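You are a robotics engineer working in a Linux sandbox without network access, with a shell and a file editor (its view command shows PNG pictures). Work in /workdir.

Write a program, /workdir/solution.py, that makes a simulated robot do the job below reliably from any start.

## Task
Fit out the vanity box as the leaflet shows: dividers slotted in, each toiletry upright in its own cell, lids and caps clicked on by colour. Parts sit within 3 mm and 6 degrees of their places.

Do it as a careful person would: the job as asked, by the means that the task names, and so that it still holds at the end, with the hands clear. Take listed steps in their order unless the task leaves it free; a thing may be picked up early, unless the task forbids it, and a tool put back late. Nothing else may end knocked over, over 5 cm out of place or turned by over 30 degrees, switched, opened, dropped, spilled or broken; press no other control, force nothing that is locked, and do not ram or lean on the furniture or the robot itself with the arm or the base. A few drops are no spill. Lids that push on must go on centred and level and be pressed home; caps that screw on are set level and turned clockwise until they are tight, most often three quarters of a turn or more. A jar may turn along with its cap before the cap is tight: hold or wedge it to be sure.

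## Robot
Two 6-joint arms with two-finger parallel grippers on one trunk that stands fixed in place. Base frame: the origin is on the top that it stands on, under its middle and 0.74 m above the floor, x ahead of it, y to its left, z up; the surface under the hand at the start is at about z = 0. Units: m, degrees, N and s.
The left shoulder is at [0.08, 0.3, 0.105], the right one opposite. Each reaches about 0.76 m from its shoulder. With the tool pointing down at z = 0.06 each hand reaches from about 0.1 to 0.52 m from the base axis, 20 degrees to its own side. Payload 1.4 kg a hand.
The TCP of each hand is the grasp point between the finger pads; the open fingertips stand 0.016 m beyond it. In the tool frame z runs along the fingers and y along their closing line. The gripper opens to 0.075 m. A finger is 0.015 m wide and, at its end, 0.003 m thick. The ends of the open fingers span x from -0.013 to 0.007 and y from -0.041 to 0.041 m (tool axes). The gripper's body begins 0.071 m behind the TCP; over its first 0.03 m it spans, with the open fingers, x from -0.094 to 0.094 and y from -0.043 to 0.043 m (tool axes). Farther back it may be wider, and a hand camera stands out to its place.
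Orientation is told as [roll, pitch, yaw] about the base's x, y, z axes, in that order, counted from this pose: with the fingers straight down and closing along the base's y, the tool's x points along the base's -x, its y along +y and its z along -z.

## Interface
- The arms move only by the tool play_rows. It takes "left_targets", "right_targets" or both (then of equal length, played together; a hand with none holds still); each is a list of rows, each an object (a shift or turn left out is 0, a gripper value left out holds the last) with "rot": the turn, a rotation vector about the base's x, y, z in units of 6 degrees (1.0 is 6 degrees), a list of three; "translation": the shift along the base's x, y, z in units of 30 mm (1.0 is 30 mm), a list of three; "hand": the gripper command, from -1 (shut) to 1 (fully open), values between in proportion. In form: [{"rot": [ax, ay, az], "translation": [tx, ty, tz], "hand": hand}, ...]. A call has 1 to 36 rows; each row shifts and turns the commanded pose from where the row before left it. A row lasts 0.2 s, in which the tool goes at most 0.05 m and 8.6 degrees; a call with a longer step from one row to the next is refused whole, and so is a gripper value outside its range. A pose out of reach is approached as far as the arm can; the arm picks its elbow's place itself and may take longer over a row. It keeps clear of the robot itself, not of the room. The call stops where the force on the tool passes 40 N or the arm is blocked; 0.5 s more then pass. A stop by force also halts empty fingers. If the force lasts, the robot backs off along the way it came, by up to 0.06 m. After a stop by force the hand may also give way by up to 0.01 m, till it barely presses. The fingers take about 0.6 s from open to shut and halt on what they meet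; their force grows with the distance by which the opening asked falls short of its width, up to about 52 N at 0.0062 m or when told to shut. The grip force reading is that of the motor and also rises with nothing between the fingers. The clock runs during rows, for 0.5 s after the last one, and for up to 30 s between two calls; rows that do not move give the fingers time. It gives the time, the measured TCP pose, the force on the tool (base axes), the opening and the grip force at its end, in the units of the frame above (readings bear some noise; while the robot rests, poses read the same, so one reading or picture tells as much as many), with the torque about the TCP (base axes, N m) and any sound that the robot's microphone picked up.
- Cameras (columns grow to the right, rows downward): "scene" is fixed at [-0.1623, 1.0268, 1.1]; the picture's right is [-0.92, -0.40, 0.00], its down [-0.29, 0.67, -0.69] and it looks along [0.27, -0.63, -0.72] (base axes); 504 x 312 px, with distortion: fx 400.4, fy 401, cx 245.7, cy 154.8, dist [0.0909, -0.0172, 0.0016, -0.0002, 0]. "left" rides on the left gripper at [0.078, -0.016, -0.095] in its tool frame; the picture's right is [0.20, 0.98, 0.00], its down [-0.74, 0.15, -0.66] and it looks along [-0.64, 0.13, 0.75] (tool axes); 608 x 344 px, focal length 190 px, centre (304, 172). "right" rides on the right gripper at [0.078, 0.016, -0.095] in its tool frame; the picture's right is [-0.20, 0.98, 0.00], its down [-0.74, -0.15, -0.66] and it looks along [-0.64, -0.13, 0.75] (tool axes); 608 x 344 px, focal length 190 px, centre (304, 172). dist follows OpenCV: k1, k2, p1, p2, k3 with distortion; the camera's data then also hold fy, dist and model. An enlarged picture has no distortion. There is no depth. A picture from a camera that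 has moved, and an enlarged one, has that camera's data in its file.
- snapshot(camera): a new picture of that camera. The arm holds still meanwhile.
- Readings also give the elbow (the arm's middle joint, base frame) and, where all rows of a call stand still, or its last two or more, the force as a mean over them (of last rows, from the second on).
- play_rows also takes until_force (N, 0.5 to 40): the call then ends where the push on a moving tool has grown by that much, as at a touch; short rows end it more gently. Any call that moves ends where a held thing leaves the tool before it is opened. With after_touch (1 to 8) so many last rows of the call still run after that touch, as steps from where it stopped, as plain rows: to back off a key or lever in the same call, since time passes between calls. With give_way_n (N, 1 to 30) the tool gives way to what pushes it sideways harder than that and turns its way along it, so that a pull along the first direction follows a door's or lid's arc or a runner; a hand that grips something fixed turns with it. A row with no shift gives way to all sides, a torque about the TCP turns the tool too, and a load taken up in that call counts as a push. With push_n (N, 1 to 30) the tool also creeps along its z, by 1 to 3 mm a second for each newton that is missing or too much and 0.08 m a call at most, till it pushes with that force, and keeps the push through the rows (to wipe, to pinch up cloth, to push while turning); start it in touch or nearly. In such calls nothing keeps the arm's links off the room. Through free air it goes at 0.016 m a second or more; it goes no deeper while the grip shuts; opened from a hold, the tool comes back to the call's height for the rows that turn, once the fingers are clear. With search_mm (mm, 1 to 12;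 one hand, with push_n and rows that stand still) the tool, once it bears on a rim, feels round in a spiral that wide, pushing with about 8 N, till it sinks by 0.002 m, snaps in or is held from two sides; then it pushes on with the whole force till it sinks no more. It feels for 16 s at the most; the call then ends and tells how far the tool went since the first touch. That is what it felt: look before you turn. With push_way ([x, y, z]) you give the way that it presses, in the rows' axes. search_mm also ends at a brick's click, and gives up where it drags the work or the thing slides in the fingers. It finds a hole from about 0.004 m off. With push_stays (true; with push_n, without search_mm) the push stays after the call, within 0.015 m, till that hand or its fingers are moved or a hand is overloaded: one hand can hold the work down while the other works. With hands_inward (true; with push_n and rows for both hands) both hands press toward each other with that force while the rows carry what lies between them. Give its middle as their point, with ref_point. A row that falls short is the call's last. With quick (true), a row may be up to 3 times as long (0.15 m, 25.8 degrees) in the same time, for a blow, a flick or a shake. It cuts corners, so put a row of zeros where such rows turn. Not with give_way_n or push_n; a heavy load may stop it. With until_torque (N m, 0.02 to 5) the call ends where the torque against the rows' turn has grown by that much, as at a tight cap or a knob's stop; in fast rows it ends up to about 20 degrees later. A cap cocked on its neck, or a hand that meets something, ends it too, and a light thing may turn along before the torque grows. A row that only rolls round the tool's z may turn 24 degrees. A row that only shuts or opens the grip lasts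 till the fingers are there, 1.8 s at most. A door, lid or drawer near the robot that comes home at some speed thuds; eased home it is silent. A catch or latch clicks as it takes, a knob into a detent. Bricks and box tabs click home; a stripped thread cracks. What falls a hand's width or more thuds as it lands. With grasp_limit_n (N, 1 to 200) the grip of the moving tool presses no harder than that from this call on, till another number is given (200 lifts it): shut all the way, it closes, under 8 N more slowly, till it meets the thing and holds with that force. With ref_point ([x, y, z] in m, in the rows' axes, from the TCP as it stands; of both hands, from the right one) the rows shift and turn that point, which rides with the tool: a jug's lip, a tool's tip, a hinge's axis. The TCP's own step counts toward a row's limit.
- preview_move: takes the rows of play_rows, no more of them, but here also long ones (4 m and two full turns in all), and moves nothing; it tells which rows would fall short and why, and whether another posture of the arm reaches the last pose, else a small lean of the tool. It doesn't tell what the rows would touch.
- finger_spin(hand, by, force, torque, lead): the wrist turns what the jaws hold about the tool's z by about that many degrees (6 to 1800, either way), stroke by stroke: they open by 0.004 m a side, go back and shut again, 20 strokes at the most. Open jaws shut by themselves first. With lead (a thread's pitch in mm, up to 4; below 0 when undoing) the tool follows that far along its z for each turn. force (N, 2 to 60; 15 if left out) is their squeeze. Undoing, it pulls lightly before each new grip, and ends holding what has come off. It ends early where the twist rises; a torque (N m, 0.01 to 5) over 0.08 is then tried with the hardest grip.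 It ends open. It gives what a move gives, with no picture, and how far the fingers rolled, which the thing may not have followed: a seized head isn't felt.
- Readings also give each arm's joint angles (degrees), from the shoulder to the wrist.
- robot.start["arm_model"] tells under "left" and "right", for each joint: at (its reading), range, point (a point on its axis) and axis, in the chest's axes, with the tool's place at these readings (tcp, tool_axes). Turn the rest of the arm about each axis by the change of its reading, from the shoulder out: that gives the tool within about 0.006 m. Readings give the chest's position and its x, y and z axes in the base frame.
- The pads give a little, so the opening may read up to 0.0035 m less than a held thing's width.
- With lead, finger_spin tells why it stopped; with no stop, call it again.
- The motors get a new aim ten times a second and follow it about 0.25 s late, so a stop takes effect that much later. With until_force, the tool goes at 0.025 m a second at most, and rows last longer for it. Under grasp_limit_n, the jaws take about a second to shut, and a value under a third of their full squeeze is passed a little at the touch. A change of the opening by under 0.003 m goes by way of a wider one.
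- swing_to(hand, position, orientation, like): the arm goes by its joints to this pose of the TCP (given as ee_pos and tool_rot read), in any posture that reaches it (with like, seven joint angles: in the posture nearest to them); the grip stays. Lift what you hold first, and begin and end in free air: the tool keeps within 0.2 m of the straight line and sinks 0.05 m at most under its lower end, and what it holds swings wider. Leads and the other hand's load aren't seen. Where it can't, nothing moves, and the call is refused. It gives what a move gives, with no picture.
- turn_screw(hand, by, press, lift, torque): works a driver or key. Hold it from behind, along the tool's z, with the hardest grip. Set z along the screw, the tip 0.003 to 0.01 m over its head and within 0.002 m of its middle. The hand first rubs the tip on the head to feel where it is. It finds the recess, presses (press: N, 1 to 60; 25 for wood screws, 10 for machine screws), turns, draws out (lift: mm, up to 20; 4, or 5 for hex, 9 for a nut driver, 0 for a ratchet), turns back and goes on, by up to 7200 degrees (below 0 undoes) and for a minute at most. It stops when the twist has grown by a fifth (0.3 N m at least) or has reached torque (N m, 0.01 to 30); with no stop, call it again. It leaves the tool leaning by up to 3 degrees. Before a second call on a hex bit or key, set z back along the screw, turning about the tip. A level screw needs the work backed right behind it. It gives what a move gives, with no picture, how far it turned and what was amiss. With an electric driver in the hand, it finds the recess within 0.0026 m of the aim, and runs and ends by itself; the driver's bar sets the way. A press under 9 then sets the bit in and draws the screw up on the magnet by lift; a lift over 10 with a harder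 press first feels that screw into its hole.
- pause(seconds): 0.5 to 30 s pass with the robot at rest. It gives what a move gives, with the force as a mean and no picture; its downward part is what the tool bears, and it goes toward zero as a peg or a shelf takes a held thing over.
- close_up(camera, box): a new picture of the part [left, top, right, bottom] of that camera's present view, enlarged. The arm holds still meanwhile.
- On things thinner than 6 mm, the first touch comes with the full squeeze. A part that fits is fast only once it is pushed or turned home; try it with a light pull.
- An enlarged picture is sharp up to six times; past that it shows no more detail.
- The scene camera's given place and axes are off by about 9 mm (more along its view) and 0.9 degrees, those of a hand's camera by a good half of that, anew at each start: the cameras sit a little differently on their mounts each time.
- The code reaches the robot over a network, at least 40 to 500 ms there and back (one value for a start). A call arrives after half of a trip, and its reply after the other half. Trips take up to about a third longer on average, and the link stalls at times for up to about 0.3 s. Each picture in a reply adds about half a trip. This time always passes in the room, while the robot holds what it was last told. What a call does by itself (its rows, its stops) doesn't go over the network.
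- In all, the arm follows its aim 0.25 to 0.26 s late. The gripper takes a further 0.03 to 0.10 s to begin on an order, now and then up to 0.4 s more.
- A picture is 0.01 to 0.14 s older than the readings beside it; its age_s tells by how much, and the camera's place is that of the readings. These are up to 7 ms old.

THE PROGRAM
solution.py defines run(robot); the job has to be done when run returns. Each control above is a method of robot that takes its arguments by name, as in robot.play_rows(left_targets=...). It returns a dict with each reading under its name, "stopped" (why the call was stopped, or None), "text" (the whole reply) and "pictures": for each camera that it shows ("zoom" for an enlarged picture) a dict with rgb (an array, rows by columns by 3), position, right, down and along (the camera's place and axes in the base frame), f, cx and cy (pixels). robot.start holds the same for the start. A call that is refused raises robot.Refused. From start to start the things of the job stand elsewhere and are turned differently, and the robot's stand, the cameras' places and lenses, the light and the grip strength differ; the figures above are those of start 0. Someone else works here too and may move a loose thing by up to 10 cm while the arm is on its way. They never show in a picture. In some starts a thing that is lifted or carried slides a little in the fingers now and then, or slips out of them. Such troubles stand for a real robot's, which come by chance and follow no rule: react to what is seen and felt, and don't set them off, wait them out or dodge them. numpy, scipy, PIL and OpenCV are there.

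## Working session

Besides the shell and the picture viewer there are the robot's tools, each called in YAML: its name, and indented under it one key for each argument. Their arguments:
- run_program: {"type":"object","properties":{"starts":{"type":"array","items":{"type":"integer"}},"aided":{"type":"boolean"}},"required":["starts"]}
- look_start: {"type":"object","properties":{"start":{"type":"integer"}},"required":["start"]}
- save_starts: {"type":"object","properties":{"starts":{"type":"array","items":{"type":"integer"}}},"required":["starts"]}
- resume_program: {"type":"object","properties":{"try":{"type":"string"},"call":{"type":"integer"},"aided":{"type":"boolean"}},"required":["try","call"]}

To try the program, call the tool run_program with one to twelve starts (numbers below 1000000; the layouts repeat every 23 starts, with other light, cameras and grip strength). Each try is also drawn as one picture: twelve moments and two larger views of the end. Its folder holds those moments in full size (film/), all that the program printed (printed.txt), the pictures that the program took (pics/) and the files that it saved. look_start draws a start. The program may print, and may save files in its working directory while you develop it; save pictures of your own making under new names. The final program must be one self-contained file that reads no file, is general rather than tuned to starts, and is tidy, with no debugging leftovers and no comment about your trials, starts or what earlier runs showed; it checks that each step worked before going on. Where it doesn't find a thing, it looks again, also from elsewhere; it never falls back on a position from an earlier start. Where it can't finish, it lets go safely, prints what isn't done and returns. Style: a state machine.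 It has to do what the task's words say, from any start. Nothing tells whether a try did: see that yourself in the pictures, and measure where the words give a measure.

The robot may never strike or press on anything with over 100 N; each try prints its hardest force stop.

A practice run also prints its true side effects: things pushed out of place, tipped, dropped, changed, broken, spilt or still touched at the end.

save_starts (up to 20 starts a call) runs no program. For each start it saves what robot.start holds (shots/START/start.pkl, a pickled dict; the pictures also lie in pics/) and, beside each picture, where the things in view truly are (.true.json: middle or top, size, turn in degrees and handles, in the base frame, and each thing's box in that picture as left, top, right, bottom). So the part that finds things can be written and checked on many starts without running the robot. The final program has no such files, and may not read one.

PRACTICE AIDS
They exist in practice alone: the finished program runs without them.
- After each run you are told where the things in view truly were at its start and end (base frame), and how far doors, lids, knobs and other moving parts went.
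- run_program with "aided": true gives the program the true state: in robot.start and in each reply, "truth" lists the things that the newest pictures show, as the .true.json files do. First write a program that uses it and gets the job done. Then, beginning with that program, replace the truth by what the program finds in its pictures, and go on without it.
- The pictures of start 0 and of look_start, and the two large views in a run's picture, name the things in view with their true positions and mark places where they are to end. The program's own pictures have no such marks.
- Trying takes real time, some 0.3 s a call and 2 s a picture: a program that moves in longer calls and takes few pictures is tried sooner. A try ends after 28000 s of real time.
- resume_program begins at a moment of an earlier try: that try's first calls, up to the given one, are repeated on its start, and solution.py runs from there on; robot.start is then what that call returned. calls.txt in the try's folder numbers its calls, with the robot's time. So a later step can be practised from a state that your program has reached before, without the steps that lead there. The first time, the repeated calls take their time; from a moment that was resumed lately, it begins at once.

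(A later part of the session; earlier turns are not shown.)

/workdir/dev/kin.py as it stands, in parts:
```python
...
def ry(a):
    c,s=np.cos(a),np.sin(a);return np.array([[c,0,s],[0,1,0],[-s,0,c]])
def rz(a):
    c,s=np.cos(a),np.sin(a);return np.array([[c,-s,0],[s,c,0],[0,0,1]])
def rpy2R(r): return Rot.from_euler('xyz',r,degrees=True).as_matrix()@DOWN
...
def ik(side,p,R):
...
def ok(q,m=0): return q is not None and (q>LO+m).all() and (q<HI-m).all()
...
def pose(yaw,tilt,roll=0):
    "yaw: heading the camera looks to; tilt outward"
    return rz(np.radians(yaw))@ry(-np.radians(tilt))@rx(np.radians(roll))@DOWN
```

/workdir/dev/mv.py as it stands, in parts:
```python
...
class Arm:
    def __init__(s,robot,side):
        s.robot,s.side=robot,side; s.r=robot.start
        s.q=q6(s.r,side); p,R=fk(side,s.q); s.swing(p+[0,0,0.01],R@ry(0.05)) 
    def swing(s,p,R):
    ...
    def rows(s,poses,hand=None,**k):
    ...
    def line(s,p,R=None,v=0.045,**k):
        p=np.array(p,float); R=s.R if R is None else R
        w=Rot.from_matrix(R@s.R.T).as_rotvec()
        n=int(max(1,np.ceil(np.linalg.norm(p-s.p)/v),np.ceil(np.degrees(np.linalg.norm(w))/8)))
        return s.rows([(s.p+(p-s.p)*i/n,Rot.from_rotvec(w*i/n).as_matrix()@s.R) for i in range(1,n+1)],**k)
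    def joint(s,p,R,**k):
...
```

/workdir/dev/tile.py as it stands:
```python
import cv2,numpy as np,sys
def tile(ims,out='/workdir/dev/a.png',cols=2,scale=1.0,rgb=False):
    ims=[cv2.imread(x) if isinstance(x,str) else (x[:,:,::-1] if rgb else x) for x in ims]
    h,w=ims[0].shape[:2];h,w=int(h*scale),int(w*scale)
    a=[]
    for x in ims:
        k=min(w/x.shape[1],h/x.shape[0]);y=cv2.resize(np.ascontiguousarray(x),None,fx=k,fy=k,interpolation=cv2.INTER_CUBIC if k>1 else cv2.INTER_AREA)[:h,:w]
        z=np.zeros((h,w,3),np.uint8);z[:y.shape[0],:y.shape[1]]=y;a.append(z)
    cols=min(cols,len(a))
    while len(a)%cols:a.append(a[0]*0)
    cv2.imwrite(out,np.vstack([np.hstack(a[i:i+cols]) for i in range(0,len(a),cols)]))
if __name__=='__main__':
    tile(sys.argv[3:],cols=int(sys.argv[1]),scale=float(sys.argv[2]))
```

run_program:
  starts: [9,1,3,32]
  aided: true

```text
start 9: the program ran to its end; ended at 163 s after 103 calls; force stops 0; side effects: none; picture: runs/006_start9/film.png
truly, at the start (base frame, m): vanity box middle [0.287, 0.043, 0.023], turned -92.0 degrees; long divider middle [0.187, 0.346, 0.025], turned -97.0 degrees; short divider middle [0.286, 0.334, 0.025], turned -97.0 degrees; long divider middle [0.237, 0.34, 0.025], turned -97.0 degrees; short divider middle [0.336, 0.329, 0.025], turned -97.0 degrees; rose water bottle middle [0.501, 0.516, 0.021], turned 170.0 degrees; hair oil bottle middle [0.377, 0.334, 0.055], turned 173.0 degrees; talc tin middle [0.373, 0.215, 0.059], turned 120.0 degrees; cotton bud tub middle [0.459, 0.084, 0.04], turned 88.0 degrees; sandal soap carton middle [0.418, -0.143, 0.041], turned -165.0 degrees; henna carton middle [0.577, -0.289, 0.022], turned -94.0 degrees; cold cream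 pot middle [0.452, -0.354, 0.036], turned -14.0 degrees; balm pot middle [0.482, -0.429, 0.028], turned -75.0 degrees; face clay pot middle [0.33, -0.432, 0.028], turned -40.0 degrees; rose water cap middle [0.289, -0.336, 0.018], turned -166.0 degrees; cold cream lid middle [0.249, -0.192, 0.015], turned -31.0 degrees
truly, at the end (base frame, m): vanity box middle [0.287, 0.043, 0.023], turned -92.0 degrees; long divider middle [0.187, 0.346, 0.025], turned -97.0 degrees; short divider middle [0.286, 0.334, 0.025], turned -97.0 degrees; long divider middle [0.237, 0.34, 0.025], turned -97.0 degrees; short divider middle [0.336, 0.329, 0.025], turned -97.0 degrees; rose water bottle middle [0.501, 0.516, 0.021], turned 170.0 degrees; hair oil bottle middle [0.377, 0.334, 0.055], turned 173.0 degrees; talc tin middle [0.373, 0.215, 0.059], turned 120.0 degrees; cotton bud tub middle [0.459, 0.084, 0.04], turned 88.0 degrees; sandal soap carton middle [0.418, -0.143, 0.041], turned -165.0 degrees; henna carton middle [0.577, -0.289, 0.022], turned -94.0 degrees; cold cream pot middle [0.452, -0.354, 0.036], turned -14.0 degrees; balm pot middle [0.482, -0.429, 0.028], turned -75.0 degrees; face clay pot middle [0.33, -0.432, 0.028], turned -40.0 degrees; rose water cap middle [0.289, -0.336, 0.018], turned -166.0 degrees; hair oil cap middle [0.298, -0.265, 0.018], turned -90.0 degrees
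every row is in reach

start 1: the program ran to its end; ended at 127 s after 103 calls; force stops 0; side effects: none; picture: runs/006_start1/film.png
truly, at the start (base frame, m): vanity box middle [0.294, -0.012, 0.023], turned -93.0 degrees; long divider middle [0.163, 0.285, 0.025], turned -90.0 degrees; short divider middle [0.263, 0.285, 0.025], turned -90.0 degrees; long divider middle [0.213, 0.285, 0.025], turned -90.0 degrees; short divider middle [0.313, 0.285, 0.025], turned -90.0 degrees; rose water bottle middle [0.125, 0.492, 0.042], turned 111.0 degrees; hair oil bottle middle [0.356, 0.376, 0.055], turned 111.0 degrees; talc tin middle [0.098, 0.102, 0.051], turned -125.0 degrees; cotton bud tub middle [0.437, -0.11, 0.04], turned 9.0 degrees; sandal soap carton middle [0.476, -0.298, 0.037], turned -101.0 degrees; henna carton middle [0.377, -0.226, 0.046], turned 70.0 degrees; cold cream pot middle [0.076, -0.068, 0.028], turned 92.0 degrees; balm pot middle [0.063, -0.465, 0.028], turned 111.0 degrees; face clay pot middle [0.564, -0.356, 0.028], turned 74.0 degrees; rose water cap middle [0.268, -0.412, 0.018], turned -54.0 degrees; hair oil cap middle [0.224, -0.251, 0.018], turned -36.0 degrees
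truly, at the end (base frame, m): vanity box middle [0.294, -0.012, 0.023], turned -93.0 degrees; long divider middle [0.163, 0.285, 0.025], turned -90.0 degrees; short divider middle [0.263, 0.285, 0.025], turned -90.0 degrees; long divider middle [0.213, 0.285, 0.025], turned -90.0 degrees; short divider middle [0.313, 0.285, 0.025], turned -90.0 degrees; rose water bottle middle [0.125, 0.492, 0.042], turned 111.0 degrees; hair oil bottle middle [0.356, 0.376, 0.055], turned 111.0 degrees; talc tin middle [0.098, 0.102, 0.051], turned -125.0 degrees; cotton bud tub middle [0.437, -0.11, 0.04], turned 9.0 degrees; sandal soap carton middle [0.476, -0.298, 0.037], turned -101.0 degrees; henna carton middle [0.377, -0.226, 0.046], turned 70.0 degrees; cold cream pot middle [0.076, -0.068, 0.028], turned 92.0 degrees; face clay pot middle [0.564, -0.356, 0.028], turned 74.0 degrees; rose water cap middle [0.268, -0.412, 0.018], turned -54.0 degrees; hair oil cap middle [0.224, -0.251, 0.018], turned -36.0 degrees; cold cream lid middle [0.179, -0.166, 0.012], turned 113.0 degrees
every row is in reach

start 3: the program ran to its end; ended at 132 s after 103 calls; force stops 0; side effects: none; picture: runs/006_start3/film.png
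truly, at the start (base frame, m): vanity box middle [0.317, 0.007, 0.023], turned 96.0 degrees; long divider middle [0.163, 0.285, 0.025], turned -90.0 degrees; short divider middle [0.263, 0.285, 0.025], turned -90.0 degrees; long divider middle [0.213, 0.285, 0.025], turned -90.0 degrees; short divider middle [0.313, 0.285, 0.025], turned -90.0 degrees; rose water bottle middle [0.434, 0.505, 0.042], turned -82.0 degrees; hair oil bottle middle [0.415, 0.169, 0.055], turned -44.0 degrees; talc tin middle [0.508, 0.411, 0.051], turned 159.0 degrees; cotton bud tub middle [0.392, -0.396, 0.048], turned -164.0 degrees; sandal soap carton middle [0.247, -0.16, 0.038], turned 171.0 degrees; henna carton middle [0.254, -0.35, 0.046], turned 128.0 degrees; cold cream pot middle [0.141, -0.007, 0.028], turned 69.0 degrees; balm pot middle [0.045, -0.45, 0.028], turned 104.0 degrees; face clay pot middle [0.47, -0.322, 0.032], turned 84.0 degrees; rose water cap middle [0.278, -0.46, 0.014], turned -143.0 degrees; hair oil cap middle [0.25, -0.264, 0.018], turned -109.0 degrees
truly, at the end (base frame, m): vanity box middle [0.317, 0.007, 0.023], turned 96.0 degrees; long divider middle [0.163, 0.285, 0.025], turned -90.0 degrees; short divider middle [0.263, 0.285, 0.025], turned -90.0 degrees; long divider middle [0.213, 0.285, 0.025], turned -90.0 degrees; short divider middle [0.313, 0.285, 0.025], turned -90.0 degrees; rose water bottle middle [0.434, 0.505, 0.042], turned -82.0 degrees; hair oil bottle middle [0.415, 0.169, 0.055], turned -44.0 degrees; talc tin middle [0.508, 0.411, 0.051], turned 159.0 degrees; cotton bud tub middle [0.392, -0.396, 0.048], turned -164.0 degrees; sandal soap carton middle [0.247, -0.16, 0.038], turned 171.0 degrees; henna carton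 middle [0.254, -0.35, 0.046], turned 128.0 degrees; cold cream pot middle [0.141, -0.007, 0.028], turned 69.0 degrees; balm pot middle [0.045, -0.45, 0.028], turned 104.0 degrees; face clay pot middle [0.47, -0.322, 0.032], turned 84.0 degrees; rose water cap middle [0.278, -0.46, 0.014], turned -143.0 degrees; hair oil cap middle [0.25, -0.264, 0.018], turned -109.0 degrees
every row is in reach

start 32: the program ran to its end; ended at 129 s after 103 calls; force stops 0; side effects: none; picture: runs/006_start32/film.png
truly, at the start (base frame, m): vanity box middle [0.287, 0.043, 0.023], turned -92.0 degrees; long divider middle [0.187, 0.346, 0.025], turned -97.0 degrees; short divider middle [0.286, 0.334, 0.025], turned -97.0 degrees; long divider middle [0.237, 0.34, 0.025], turned -97.0 degrees; short divider middle [0.336, 0.329, 0.025], turned -97.0 degrees; rose water bottle middle [0.501, 0.516, 0.021], turned 170.0 degrees; hair oil bottle middle [0.377, 0.334, 0.055], turned 173.0 degrees; talc tin middle [0.373, 0.215, 0.059], turned 120.0 degrees; cotton bud tub middle [0.459, 0.084, 0.04], turned 88.0 degrees; sandal soap carton middle [0.418, -0.143, 0.041], turned -165.0 degrees; henna carton middle [0.577, -0.289, 0.022], turned -94.0 degrees; cold cream pot middle [0.452, -0.354, 0.036], turned -14.0 degrees; balm pot middle [0.482, -0.429, 0.028], turned -75.0 degrees; face clay pot middle [0.33, -0.432, 0.028], turned -40.0 degrees; rose water cap middle [0.289, -0.336, 0.018], turned -166.0 degrees; hair oil cap middle [0.298, -0.265, 0.018], turned -90.0 degrees
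truly, at the end (base frame, m): vanity box middle [0.287, 0.043, 0.023], turned -92.0 degrees; long divider middle [0.187, 0.346, 0.025], turned -97.0 degrees; short divider middle [0.286, 0.334, 0.025], turned -97.0 degrees; long divider middle [0.237, 0.34, 0.025], turned -97.0 degrees; short divider middle [0.336, 0.329, 0.025], turned -97.0 degrees; rose water bottle middle [0.501, 0.516, 0.021], turned 170.0 degrees; cotton bud tub middle [0.459, 0.084, 0.04], turned 88.0 degrees; sandal soap carton middle [0.418, -0.143, 0.041], turned -165.0 degrees; henna carton middle [0.577, -0.289, 0.022], turned -94.0 degrees; cold cream pot middle [0.452, -0.354, 0.036], turned -14.0 degrees; balm pot middle [0.482, -0.429, 0.028], turned -75.0 degrees; face clay pot middle [0.33, -0.432, 0.028], turned -40.0 degrees; rose water cap middle [0.289, -0.336, 0.018], turned -166.0 degrees; hair oil cap middle [0.298, -0.265, 0.018], turned -90.0 degrees; cold cream lid middle [0.249, -0.192, 0.015], turned -31.0 degrees; balm lid middle [0.025, -0.134, 0.007], turned -102.0 degrees
every row is in reach
```

```bash
cd /workdir/dev; cat > c1.py <<'E'
from kin import *
from tile import tile
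import pickle,cv2
D=pickle.load(open('../runs/006_start9/log.pkl','rb'))
b=[t for t in D['start']['truth'] if t['name']=='vanity box'][0]
Rb=rz(np.radians(b['yaw']));pb=np.array(b['centre'])*[1,1,0]
ims=[]
for e in D['log'][::5][:9]:
    c=e['pic'];im=c['rgb'].copy()
    M=np.array([c['right'],c['down'],c['along']])
    P=np.array([[x*.104,y*.095,.046] for x,y in [(1,1),(1,-1),(-1,-1),(-1,1)]])@Rb.T+pb
    X=(P-c['position'])@M.T;uv=X[:,:2]/X[:,2:]*c['f']+[c['cx'],c['cy']]
    cv2.polylines(im,[np.int32(uv*16)],True,(255,0,255),1,cv2.LINE_AA,4);ims.append(im)
tile(ims,cols=3,rgb=True,scale=0.9)
E
python3 c1.py
```

```text
(no output)
```

View /workdir/dev/a.png

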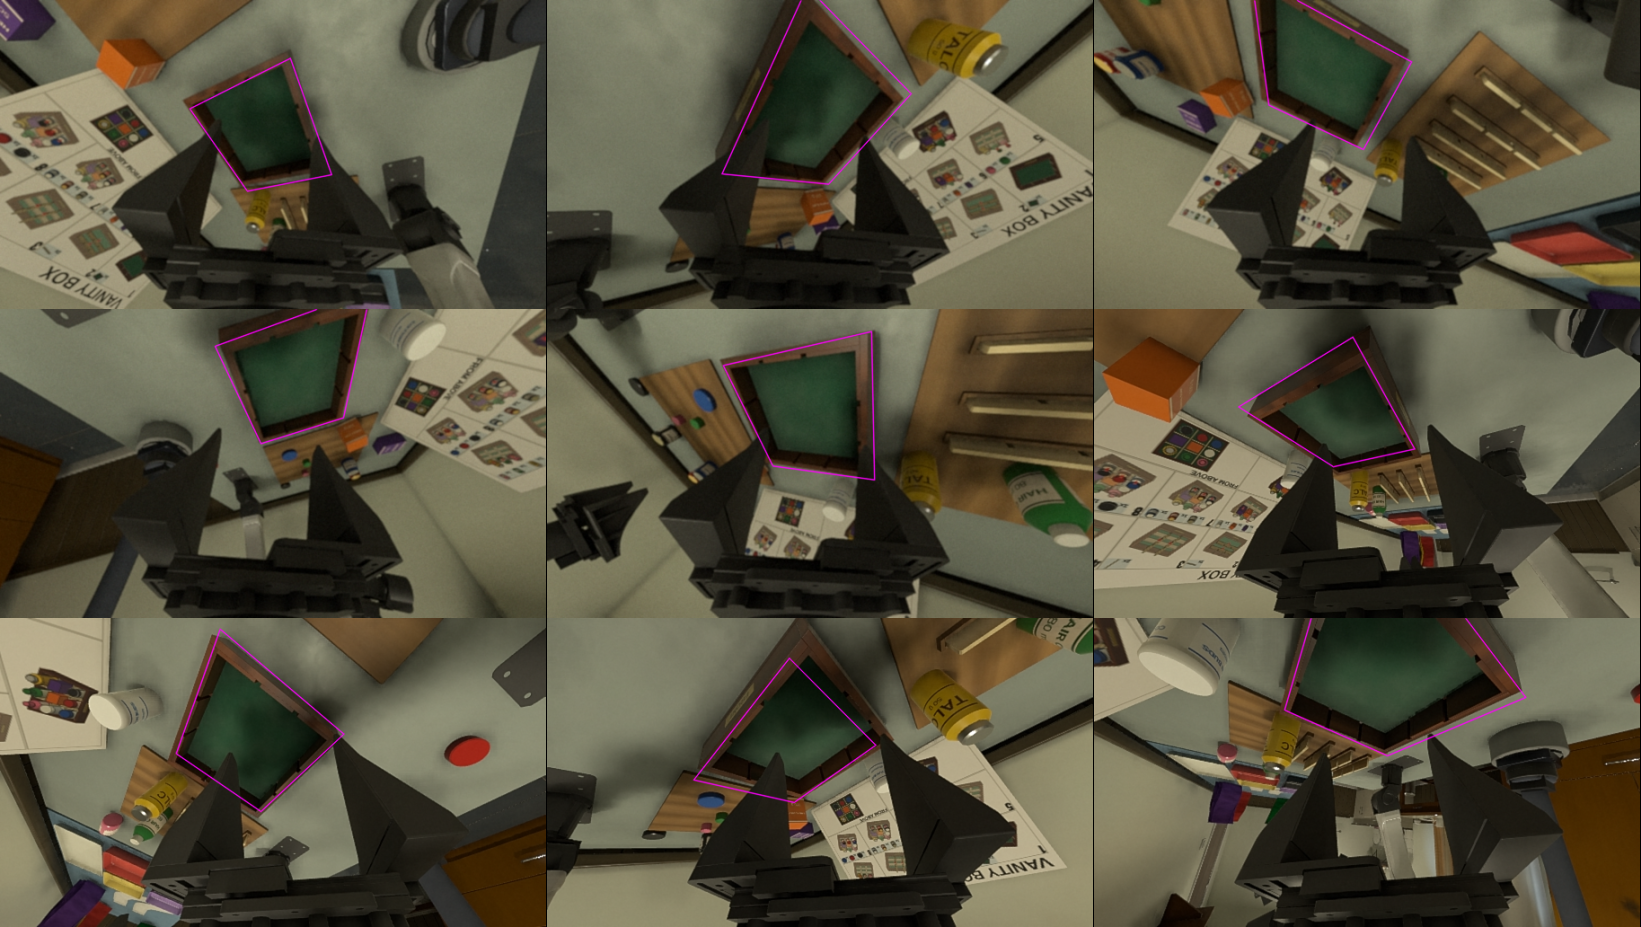

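```bash
cd /workdir; cat > dev/x3.py <<'E'
def run(robot):
    rng=np.random.default_rng(1)
    c=robot.start['pictures']['scene']; M=np.array([c['right'],c['down'],c['along']])
    a=Arm(robot,'left'); a.line([0.36,0.3,0.22],pose(0,30)); log=[]
    for name,ax,sg in [('y',1,1),('x',0,-1),('z',2,-1),('x+',0,1)]:
        best=None
        for _ in range(20000):
            p=np.array([rng.uniform(0.0,.35),rng.uniform(.35,.7),rng.uniform(.2,.33)])
            d=p-c['position'];d/=np.linalg.norm(d)
            u=np.cross(d,rng.normal(size=3));u/=np.linalg.norm(u)
            R=np.zeros((3,3));R[:,ax]=d*sg;R[:,(ax+1)%3]=u;R[:,(ax+2)%3]=np.cross(d*sg,u)
            q=ik('left',p,R)
            if not ok(q,5) or (p+R@[0.09,0,-0.1])[2]<0.17 or R[2,2]>0.35: continue
            X=M@(p-R[:,2]*0.1-c['position']);uv=X[:2]/X[2]*c['f']+[c['cx'],c['cy']]
            if not(100<uv[0]<400 and 62<uv[1]<250): continue
            s=np.abs(q-[-30,10,90,40,90,0]).sum()
            if best is None or s<best[0]: best=(s,p,R,uv)
        if best is None: print('none',name); continue
        _,p,R,uv=best
        a.joint(p,R)
        for h in (1,-1):
            a.rows([(p,R)]*5,hand=h)
            z=robot.close_up(camera='scene',box=[int(uv[0]-96),int(uv[1]-60),int(uv[0]+96),int(uv[1]+60)])['pictures']['zoom']
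            X=M@(p-R[:,2]*0.03-c['position']);w=X[:2]/X[2]*c['f']+[c['cx'],c['cy']]
            z2=robot.close_up(camera='scene',box=[int(w[0]-48),int(w[1]-30),int(w[0]+48),int(w[1]+30)])['pictures']['zoom']
            log.append(dict(name=name,r=a.r,z=z,z2=z2))
    for h in (1,0.3,-0.3,-1):
        a.rows([(p,R)]*5,hand=h); log.append(dict(name='own',r=a.r,z=robot.snapshot(camera='left')['pictures']['left']))
    pickle.dump(log,open('log.pkl','wb'))
E
cat dev/kin.py dev/mv.py dev/x3.py > solution.py
```

```text
(no output)
```

run_program:
  starts: [5]

```text
start 5: the program ran to its end; ended at 69 s after 38 calls; force stops 0; side effects: none; picture: runs/007_start5/film.png
truly, at the start (base frame, m): vanity box middle [0.302, -0.001, 0.023], turned 107.0 degrees; long divider middle [0.163, 0.285, 0.025], turned -90.0 degrees; short divider middle [0.263, 0.285, 0.025], turned -90.0 degrees; long divider middle [0.213, 0.285, 0.025], turned -90.0 degrees; short divider middle [0.313, 0.285, 0.025], turned -90.0 degrees; rose water bottle middle [0.412, 0.476, 0.042], turned 162.0 degrees; hair oil bottle middle [0.535, 0.397, 0.021], turned 91.0 degrees; talc tin middle [0.289, 0.417, 0.059], turned -15.0 degrees; cotton bud tub middle [0.53, -0.309, 0.022], turned 93.0 degrees; sandal soap carton middle [0.377, -0.271, 0.041], turned -170.0 degrees; henna carton middle [0.512, -0.382, 0.022], turned 120.0 degrees; cold cream pot middle [0.268, -0.203, 0.036], turned 143.0 degrees; balm pot middle [0.39, -0.128, 0.021], turned 4.0 degrees; face clay pot middle [0.316, -0.473, 0.031], turned 79.0 degrees; rose water cap middle [0.259, -0.46, 0.014], turned -106.0 degrees; hair oil cap middle [0.261, -0.313, 0.018], turned -176.0 degrees
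truly, at the end (base frame, m): vanity box middle [0.302, -0.001, 0.023], turned 107.0 degrees; long divider middle [0.163, 0.285, 0.025], turned -90.0 degrees; short divider middle [0.263, 0.285, 0.025], turned -90.0 degrees; long divider middle [0.213, 0.285, 0.025], turned -90.0 degrees; short divider middle [0.313, 0.285, 0.025], turned -90.0 degrees; rose water bottle middle [0.412, 0.476, 0.042], turned 162.0 degrees; hair oil bottle middle [0.535, 0.397, 0.021], turned 91.0 degrees; talc tin middle [0.289, 0.417, 0.059], turned -15.0 degrees; cotton bud tub middle [0.53, -0.309, 0.022], turned 93.0 degrees; sandal soap carton middle [0.377, -0.271, 0.041], turned -170.0 degrees; henna carton middle [0.512, -0.382, 0.022], turned 120.0 degrees; cold cream pot middle [0.268, -0.203, 0.036], turned 143.0 degrees; balm pot middle [0.39, -0.128, 0.021], turned 4.0 degrees; face clay pot middle [0.316, -0.473, 0.031], turned 79.0 degrees; rose water cap middle [0.259, -0.46, 0.014], turned -106.0 degrees; hair oil cap middle [0.261, -0.313, 0.018], turned -176.0 degrees
```

```bash
cd /workdir/dev; cat > c2.py <<'E'
from kin import *
from tile import tile
import pickle,cv2
D=pickle.load(open('../runs/007_start5/log.pkl','rb'))
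ims=[]
for e in D:
    if e['name']=='own' or e['r']['left_width']<0.05: continue
    p=np.array(e['r']['left_ee_pos']);R=rpy2R(e['r']['left_tool_rot'])
    c=e['z'];M=np.array([c['right'],c['down'],c['along']])
    # resample on the tool plane, 2 px per mm
    a=np.arange(-150,130,0.5)/1000;b=np.arange(-270,40,0.5)/1000
    if e['name']=='z': b=np.arange(-155,155,0.5)/1000
    A,B=np.meshgrid(a,b);Z=A*0
    L={'y':(A,Z,B),'x':(Z,A,B),'x+':(Z,A,B),'z':(A,B,Z-0.05)}[e['name']]
    X=(np.stack(L,-1)@R.T+p-c['position'])@M.T;uv=(X[...,:2]/X[...,2:]*c['f']+[c['cx'],c['cy']]).astype('f4')
    im=cv2.remap(c['rgb'],uv[...,0],uv[...,1],cv2.INTER_CUBIC);im=np.uint8(255*(im/255)**0.6)
    for v in range(-300,300,20):
        x=int((v/1000-a[0])*2000);y=int((v/1000-b[0])*2000)
        cv2.putText(im,str(v),(x-8,10),0,0.3,(255,255,0));cv2.putText(im,str(v),(0,y+3),0,0.3,(255,255,0))
        for w in range(-300,300,20): cv2.circle(im,(x,int((w/1000-b[0])*2000)),1,(255,0,0) if v and w else (0,255,255),-1)
    ims.append(im);print(e['name'])
tile(ims,cols=3 if len(ims)==3 else 2,rgb=True)
E
python3 c2.py
```

```text
y
x
z
x+
```

View /workdir/dev/a.png

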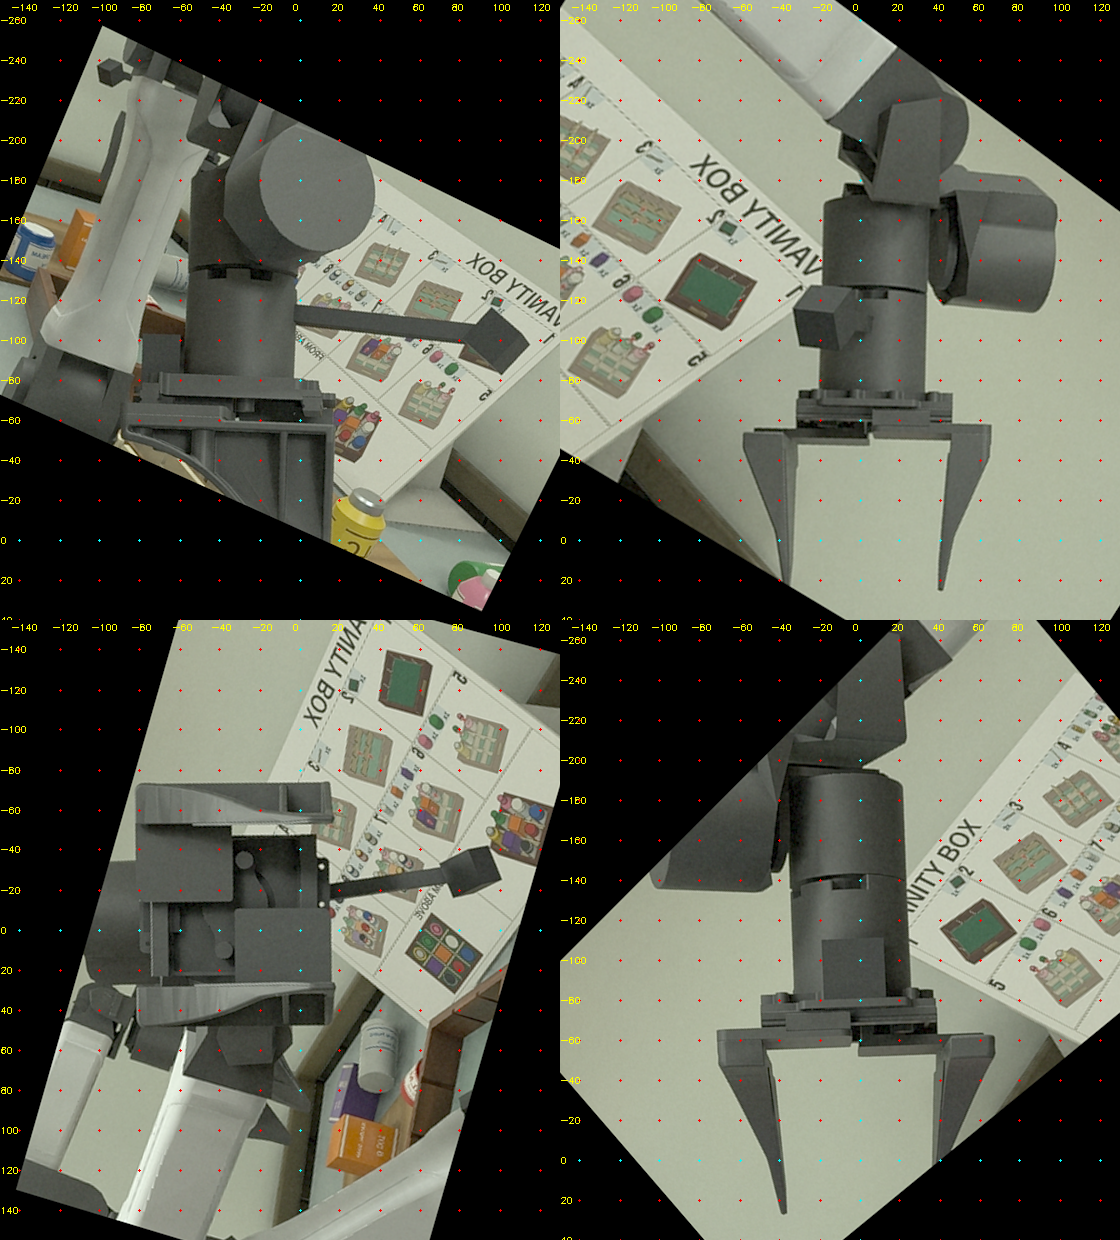

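```bash
cd /workdir/dev; cat > c2.py <<'E'
from kin import *
from tile import tile
import pickle,cv2
D=pickle.load(open('../runs/007_start5/log.pkl','rb'))
ims=[]
for e in D:
    if e['name'] in('own','x+','z'): continue
    p=np.array(e['r']['left_ee_pos']);R=rpy2R(e['r']['left_tool_rot'])
    c=e['z2'];M=np.array([c['right'],c['down'],c['along']])
    a=np.arange(-100,70,0.25)/1000;b=np.arange(-90,40,0.25)/1000
    A,B=np.meshgrid(a,b);Z=A*0
    L={'y':(A,Z,B),'x':(Z,A,B),'x+':(Z,A,B),'z':(A,B,Z-0.05)}[e['name']]
    X=(np.stack(L,-1)@R.T+p-c['position'])@M.T;uv=(X[...,:2]/X[...,2:]*c['f']+[c['cx'],c['cy']]).astype('f4')
    im=cv2.remap(c['rgb'],uv[...,0],uv[...,1],cv2.INTER_CUBIC);im=np.uint8(255*(im/255)**0.6)
    for v in range(-300,300,10):
        x=int((v/1000-a[0])*4000);y=int((v/1000-b[0])*4000)
        cv2.putText(im,str(v),(x-8,10),0,0.3,(255,255,0));cv2.putText(im,str(v),(0,y+3),0,0.3,(255,255,0))
        for w in range(-300,300,10): cv2.circle(im,(x,int((w/1000-b[0])*4000)),1,(255,0,0) if v and w else (0,255,255),-1)
    ims.append(im);print(e['name'],e['r']['left_width'])
tile(ims,cols=2,rgb=True)
E
python3 c2.py
```

```text
y 0.075
y 0.0
x 0.075
x 0.0
```

View /workdir/dev/a.png

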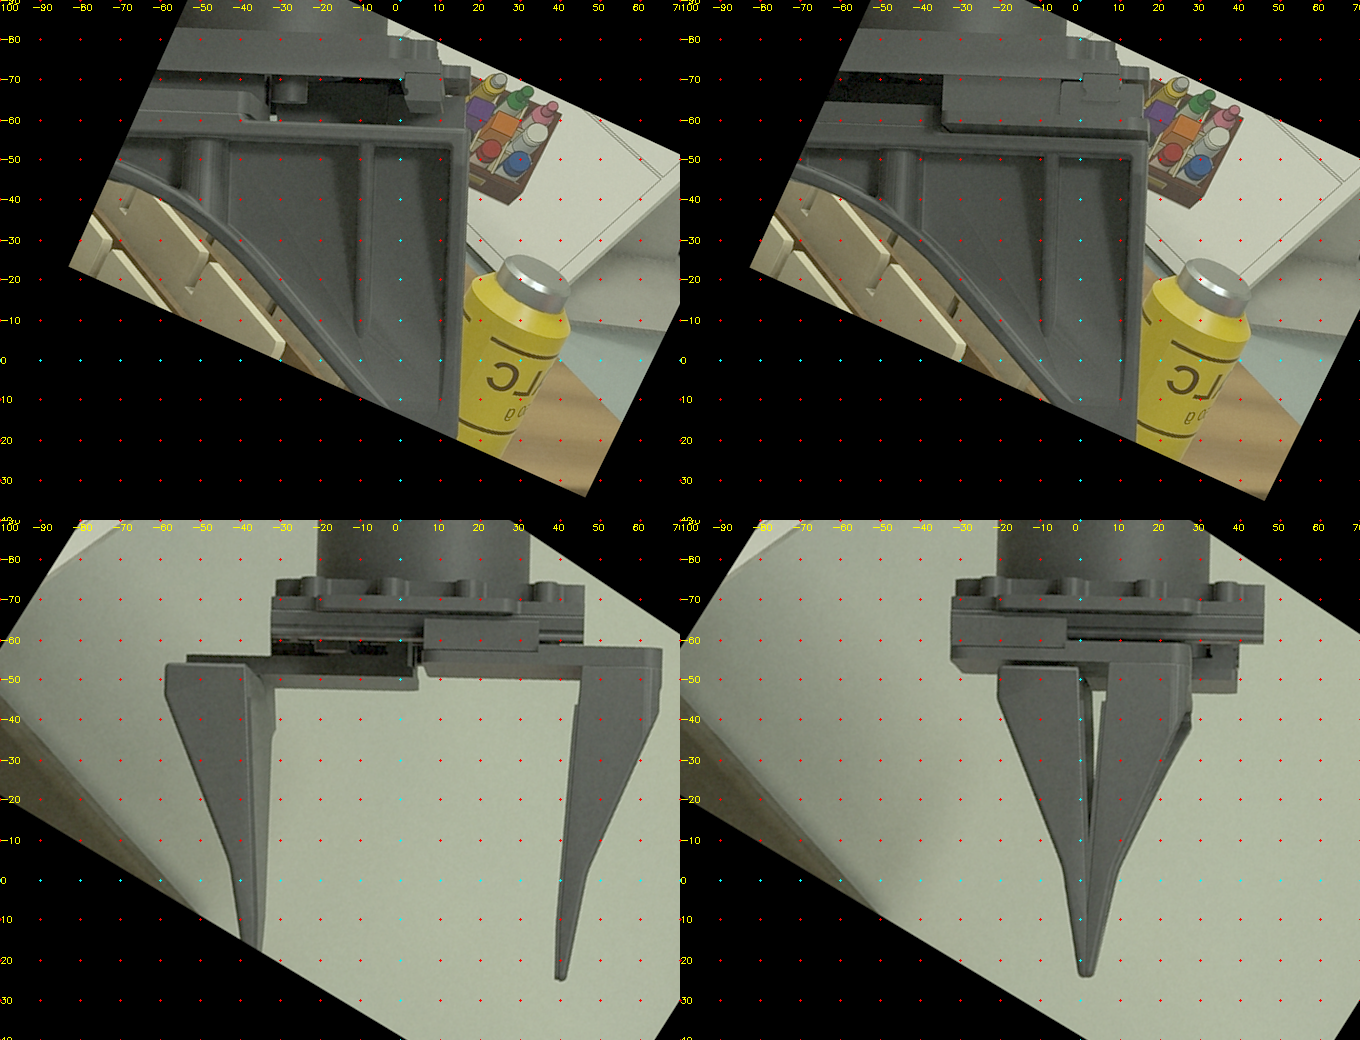

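```bash
cd /workdir
cat > dev/x4.py <<'E'
def run(robot):
    rng=np.random.default_rng(1)
    T={t['name']:t for t in robot.start['truth']}
    A={s:Arm(robot,s) for s in ['left','right']}
    for side,a in A.items():
        sg=1 if side=='left' else -1
        p=a.p+[0,0,0.04];a.joint(p,a.R@ry(0.2))
        a.joint([0.3,0.36*sg,0.22],pose(0,30))
    log=[]
    for n,t in T.items():
        if n=='vanity box': continue
        c=np.array(t['centre']); side='left' if c[1]>0.1 else 'right'; a=A[side]; sg=1 if side=='left' else -1
        for el,dist in ((27,0.26),(65,0.24)):
            best=None
            for _ in range(3000):
                yaw=rng.uniform(-180,180) if 'divider' not in n else rng.uniform(-5,5)
                R=pose(yaw,90-el-rng.uniform(10,22)); d=rz(np.radians(yaw))@[np.cos(np.radians(el)),0,-np.sin(np.radians(el))]
                p=c-d*dist*rng.uniform(1,1.3)-R@[0.078,-0.016*sg,-0.095]
                q=ik(side,p,R)
                if not ok(q,3) or p[2]<0.14 or p[0]>0.42 or np.hypot(*p[:2])<0.22 or abs(p[1])>0.6 or np.hypot(*(p[:2]-[0.06,0.3*sg]))<0.2: continue
                s=np.abs(q-[0,10,90,40,90,0]).sum()
                if best is None or s<best[0]: best=(s,p,R)
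            if best is None: print('none',n,el); continue
            _,p,R=best; a.joint(p,R); a.rows([(p,R)]*2)
            pic=robot.snapshot(camera=side)['pictures'][side]
            M=np.array([pic['right'],pic['down'],pic['along']]);X=M@(c-pic['position']);u,v=X[:2]/X[2]*pic['f']+[304,172]
            h=max(30,190/X[2]*max(t['size'])*(0.75 if 'divider' not in n else 0.35));w=h*608/344
            b=[int(max(0,u-w)),int(max(0,v-h)),int(min(608,u+w)),int(min(344,v+h))]
            z=robot.close_up(camera=side,box=b)['pictures']['zoom']
            log.append(dict(t=t,side=side,r=a.r,pic=pic,z=z,el=el))
    pickle.dump(log,open('log.pkl','wb'))
E
cat dev/kin.py dev/mv.py dev/x4.py > solution.py
```

```text
(no output)
```

run_program:
  starts: [9,12]
  aided: true

```text
start 9: the program crashed; ended at 2 s after 2 calls; force stops 0; side effects: none; picture: runs/008_start9/film.png
truly, at the start (base frame, m): vanity box middle [0.287, 0.043, 0.023], turned -92.0 degrees; long divider middle [0.187, 0.346, 0.025], turned -97.0 degrees; short divider middle [0.286, 0.334, 0.025], turned -97.0 degrees; long divider middle [0.237, 0.34, 0.025], turned -97.0 degrees; short divider middle [0.336, 0.329, 0.025], turned -97.0 degrees; rose water bottle middle [0.501, 0.516, 0.021], turned 170.0 degrees; hair oil bottle middle [0.377, 0.334, 0.055], turned 173.0 degrees; talc tin middle [0.373, 0.215, 0.059], turned 120.0 degrees; cotton bud tub middle [0.459, 0.084, 0.04], turned 88.0 degrees; sandal soap carton middle [0.418, -0.143, 0.041], turned -165.0 degrees; henna carton middle [0.577, -0.289, 0.022], turned -94.0 degrees; cold cream pot middle [0.452, -0.354, 0.036], turned -14.0 degrees; balm pot middle [0.482, -0.429, 0.028], turned -75.0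 degrees; face clay pot middle [0.33, -0.432, 0.028], turned -40.0 degrees; rose water cap middle [0.289, -0.336, 0.018], turned -166.0 degrees; cold cream lid middle [0.249, -0.192, 0.015], turned -31.0 degrees
truly, at the end (base frame, m): vanity box middle [0.287, 0.043, 0.023], turned -92.0 degrees; long divider middle [0.187, 0.346, 0.025], turned -97.0 degrees; short divider middle [0.286, 0.334, 0.025], turned -97.0 degrees; long divider middle [0.237, 0.34, 0.025], turned -97.0 degrees; short divider middle [0.336, 0.329, 0.025], turned -97.0 degrees; rose water bottle middle [0.501, 0.516, 0.021], turned 170.0 degrees; hair oil bottle middle [0.377, 0.334, 0.055], turned 173.0 degrees; talc tin middle [0.373, 0.215, 0.059], turned 120.0 degrees; cotton bud tub middle [0.459, 0.084, 0.04], turned 88.0 degrees; sandal soap carton middle [0.418, -0.143, 0.041], turned -165.0 degrees; henna carton middle [0.577, -0.289, 0.022], turned -94.0 degrees; cold cream pot middle [0.452, -0.354, 0.036], turned -14.0 degrees; balm pot middle [0.482, -0.429, 0.028], turned -75.0 degrees; face clay pot middle [0.33, -0.432, 0.028], turned -40.0 degrees; rose water cap middle [0.289, -0.336, 0.018], turned -166.0 degrees; cold cream lid middle [0.249, -0.192, 0.015], turned -31.0 degrees
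Traceback (most recent call last):
  File "solution.py", line 80, in run
    p=a.p+[0,0,0.04];a.joint(p,a.R@ry(0.2))
                     ~~~~~~~^^^^^^^^^^^^^^^
  File "solution.py", line 67, in joint
    q=ik(s.side,np.array(p,float),R); assert ok(q),q
                                             ~~^^^
AssertionError: [  0.46092443  45.94091972  34.73601151 114.04809551  89.15851336
   0.46725867]

start 12: the program crashed; ended at 2 s after 2 calls; force stops 0; side effects: none; picture: runs/008_start12/film.png
truly, at the start (base frame, m): vanity box middle [0.362, 0.118, 0.023], turned -162.0 degrees; long divider middle [0.195, 0.436, 0.025], turned -87.0 degrees; short divider middle [0.295, 0.441, 0.025], turned -87.0 degrees; long divider middle [0.245, 0.438, 0.025], turned -87.0 degrees; short divider middle [0.345, 0.443, 0.025], turned -87.0 degrees; rose water bottle middle [0.382, 0.571, 0.05], turned 103.0 degrees; hair oil bottle middle [0.467, 0.506, 0.055], turned -62.0 degrees; talc tin middle [0.254, 0.25, 0.022], turned -12.0 degrees; cotton bud tub middle [0.166, 0.046, 0.04], turned 163.0 degrees; sandal soap carton middle [0.491, -0.181, 0.041], turned 171.0 degrees; henna carton middle [0.533, -0.303, 0.042], turned -51.0 degrees; cold cream pot middle [0.309, -0.057, 0.036], turned -25.0 degrees; balm pot middle [0.543, -0.394, 0.028], turned 51.0 degrees; face clay pot middle [0.425, -0.256, 0.036], turned -70.0 degrees; rose water cap middle [0.326, -0.356, 0.01], turned 76.0 degrees; hair oil cap middle [0.279, -0.155, 0.018], turned -27.0 degrees
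truly, at the end (base frame, m): vanity box middle [0.362, 0.118, 0.023], turned -162.0 degrees; long divider middle [0.195, 0.436, 0.025], turned -87.0 degrees; short divider middle [0.295, 0.441, 0.025], turned -87.0 degrees; long divider middle [0.245, 0.438, 0.025], turned -87.0 degrees; short divider middle [0.345, 0.443, 0.025], turned -87.0 degrees; rose water bottle middle [0.382, 0.571, 0.05], turned 103.0 degrees; hair oil bottle middle [0.467, 0.506, 0.055], turned -62.0 degrees; talc tin middle [0.254, 0.25, 0.022], turned -12.0 degrees; cotton bud tub middle [0.166, 0.046, 0.04], turned 163.0 degrees; sandal soap carton middle [0.491, -0.181, 0.041], turned 171.0 degrees; henna carton middle [0.533, -0.303, 0.042], turned -51.0 degrees; cold cream pot middle [0.309, -0.057, 0.036], turned -25.0 degrees; balm pot middle [0.543, -0.394, 0.028], turned 51.0 degrees; face clay pot middle [0.425, -0.256, 0.036], turned -70.0 degrees; rose water cap middle [0.326, -0.356, 0.01], turned 76.0 degrees; hair oil cap middle [0.279, -0.155, 0.018], turned -27.0 degrees
Traceback (most recent call last):
  File "solution.py", line 80, in run
    p=a.p+[0,0,0.04];a.joint(p,a.R@ry(0.2))
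                     ~~~~~~~^^^^^^^^^^^^^^^
  File "solution.py", line 67, in joint
    q=ik(s.side,np.array(p,float),R); assert ok(q),q
                                             ~~^^^
AssertionError: [-37.28597409  15.91784147  80.67237132  95.44238334  98.73581677
 -36.18743969]
```

```bash
cd /workdir/dev; cat > c3.py <<'E'
from kin import *
from tile import tile
import pickle,cv2,sys
ims=[]
for s in (9,12):
  D=pickle.load(open(f'../runs/008_start{s}/log.pkl','rb'))
  for e in D:
    if 'divider' in e['t']['name']: continue
    im=e['z']['rgb'][::-1,::-1];w=im.shape[1]//2
    im=cv2.resize(im[:,max(0,w-150):w+150],(240,275),interpolation=cv2.INTER_AREA);im=np.uint8(255*(im/255)**0.8).copy()
    cv2.putText(im,f"{s} {e['t']['name']} {e['el']}",(2,12),0,0.4,(255,255,0));ims.append(im)
print(len(ims))
tile(ims,cols=8,rgb=True)
E
python3 c3.py
```

```text
Traceback (most recent call last):
  File "/workdir/dev/c3.py", line 6, in <module>
    D=pickle.load(open(f'../runs/008_start{s}/log.pkl','rb'))
                  ~~~~^^^^^^^^^^^^^^^^^^^^^^^^^^^^^^^^^^^^^^
FileNotFoundError: [Errno 2] No such file or directory: '../runs/008_start9/log.pkl'
```

View /workdir/dev/a.png

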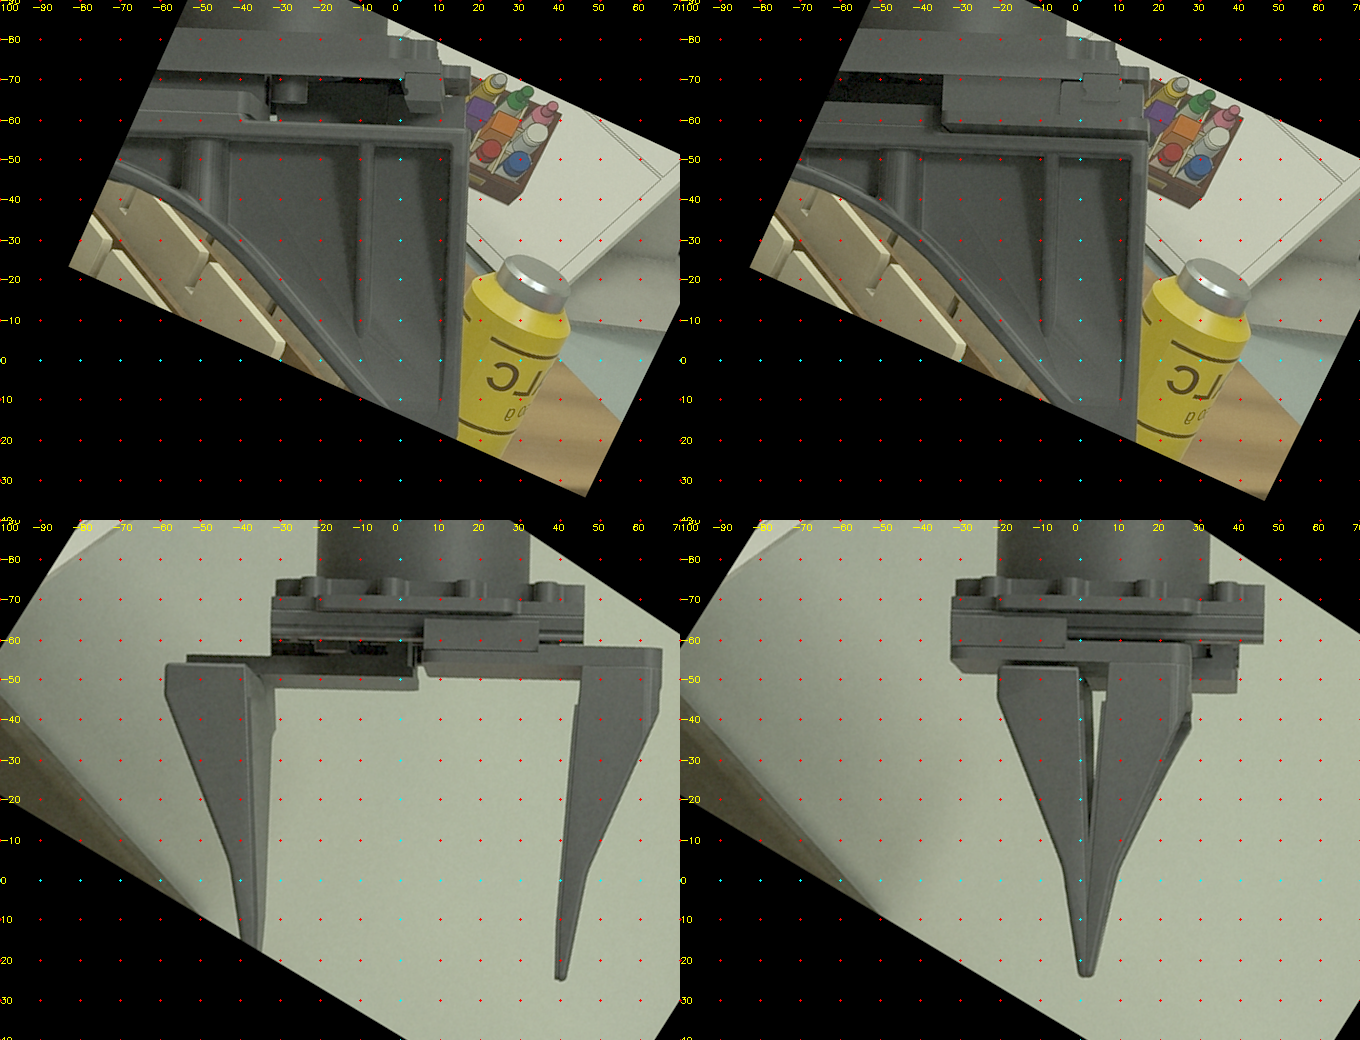

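```bash
cd /workdir; sed -i 's/a.R@ry(0.2)/a.R@ry(-0.25)/' dev/x4.py; sed -i 's/R@ry(0.05)/R@ry(-0.05)/' dev/mv.py; cat dev/kin.py dev/mv.py dev/x4.py > solution.py; sed -i 's/008_start/009_start/' dev/c3.py
```

```text
(no output)
```

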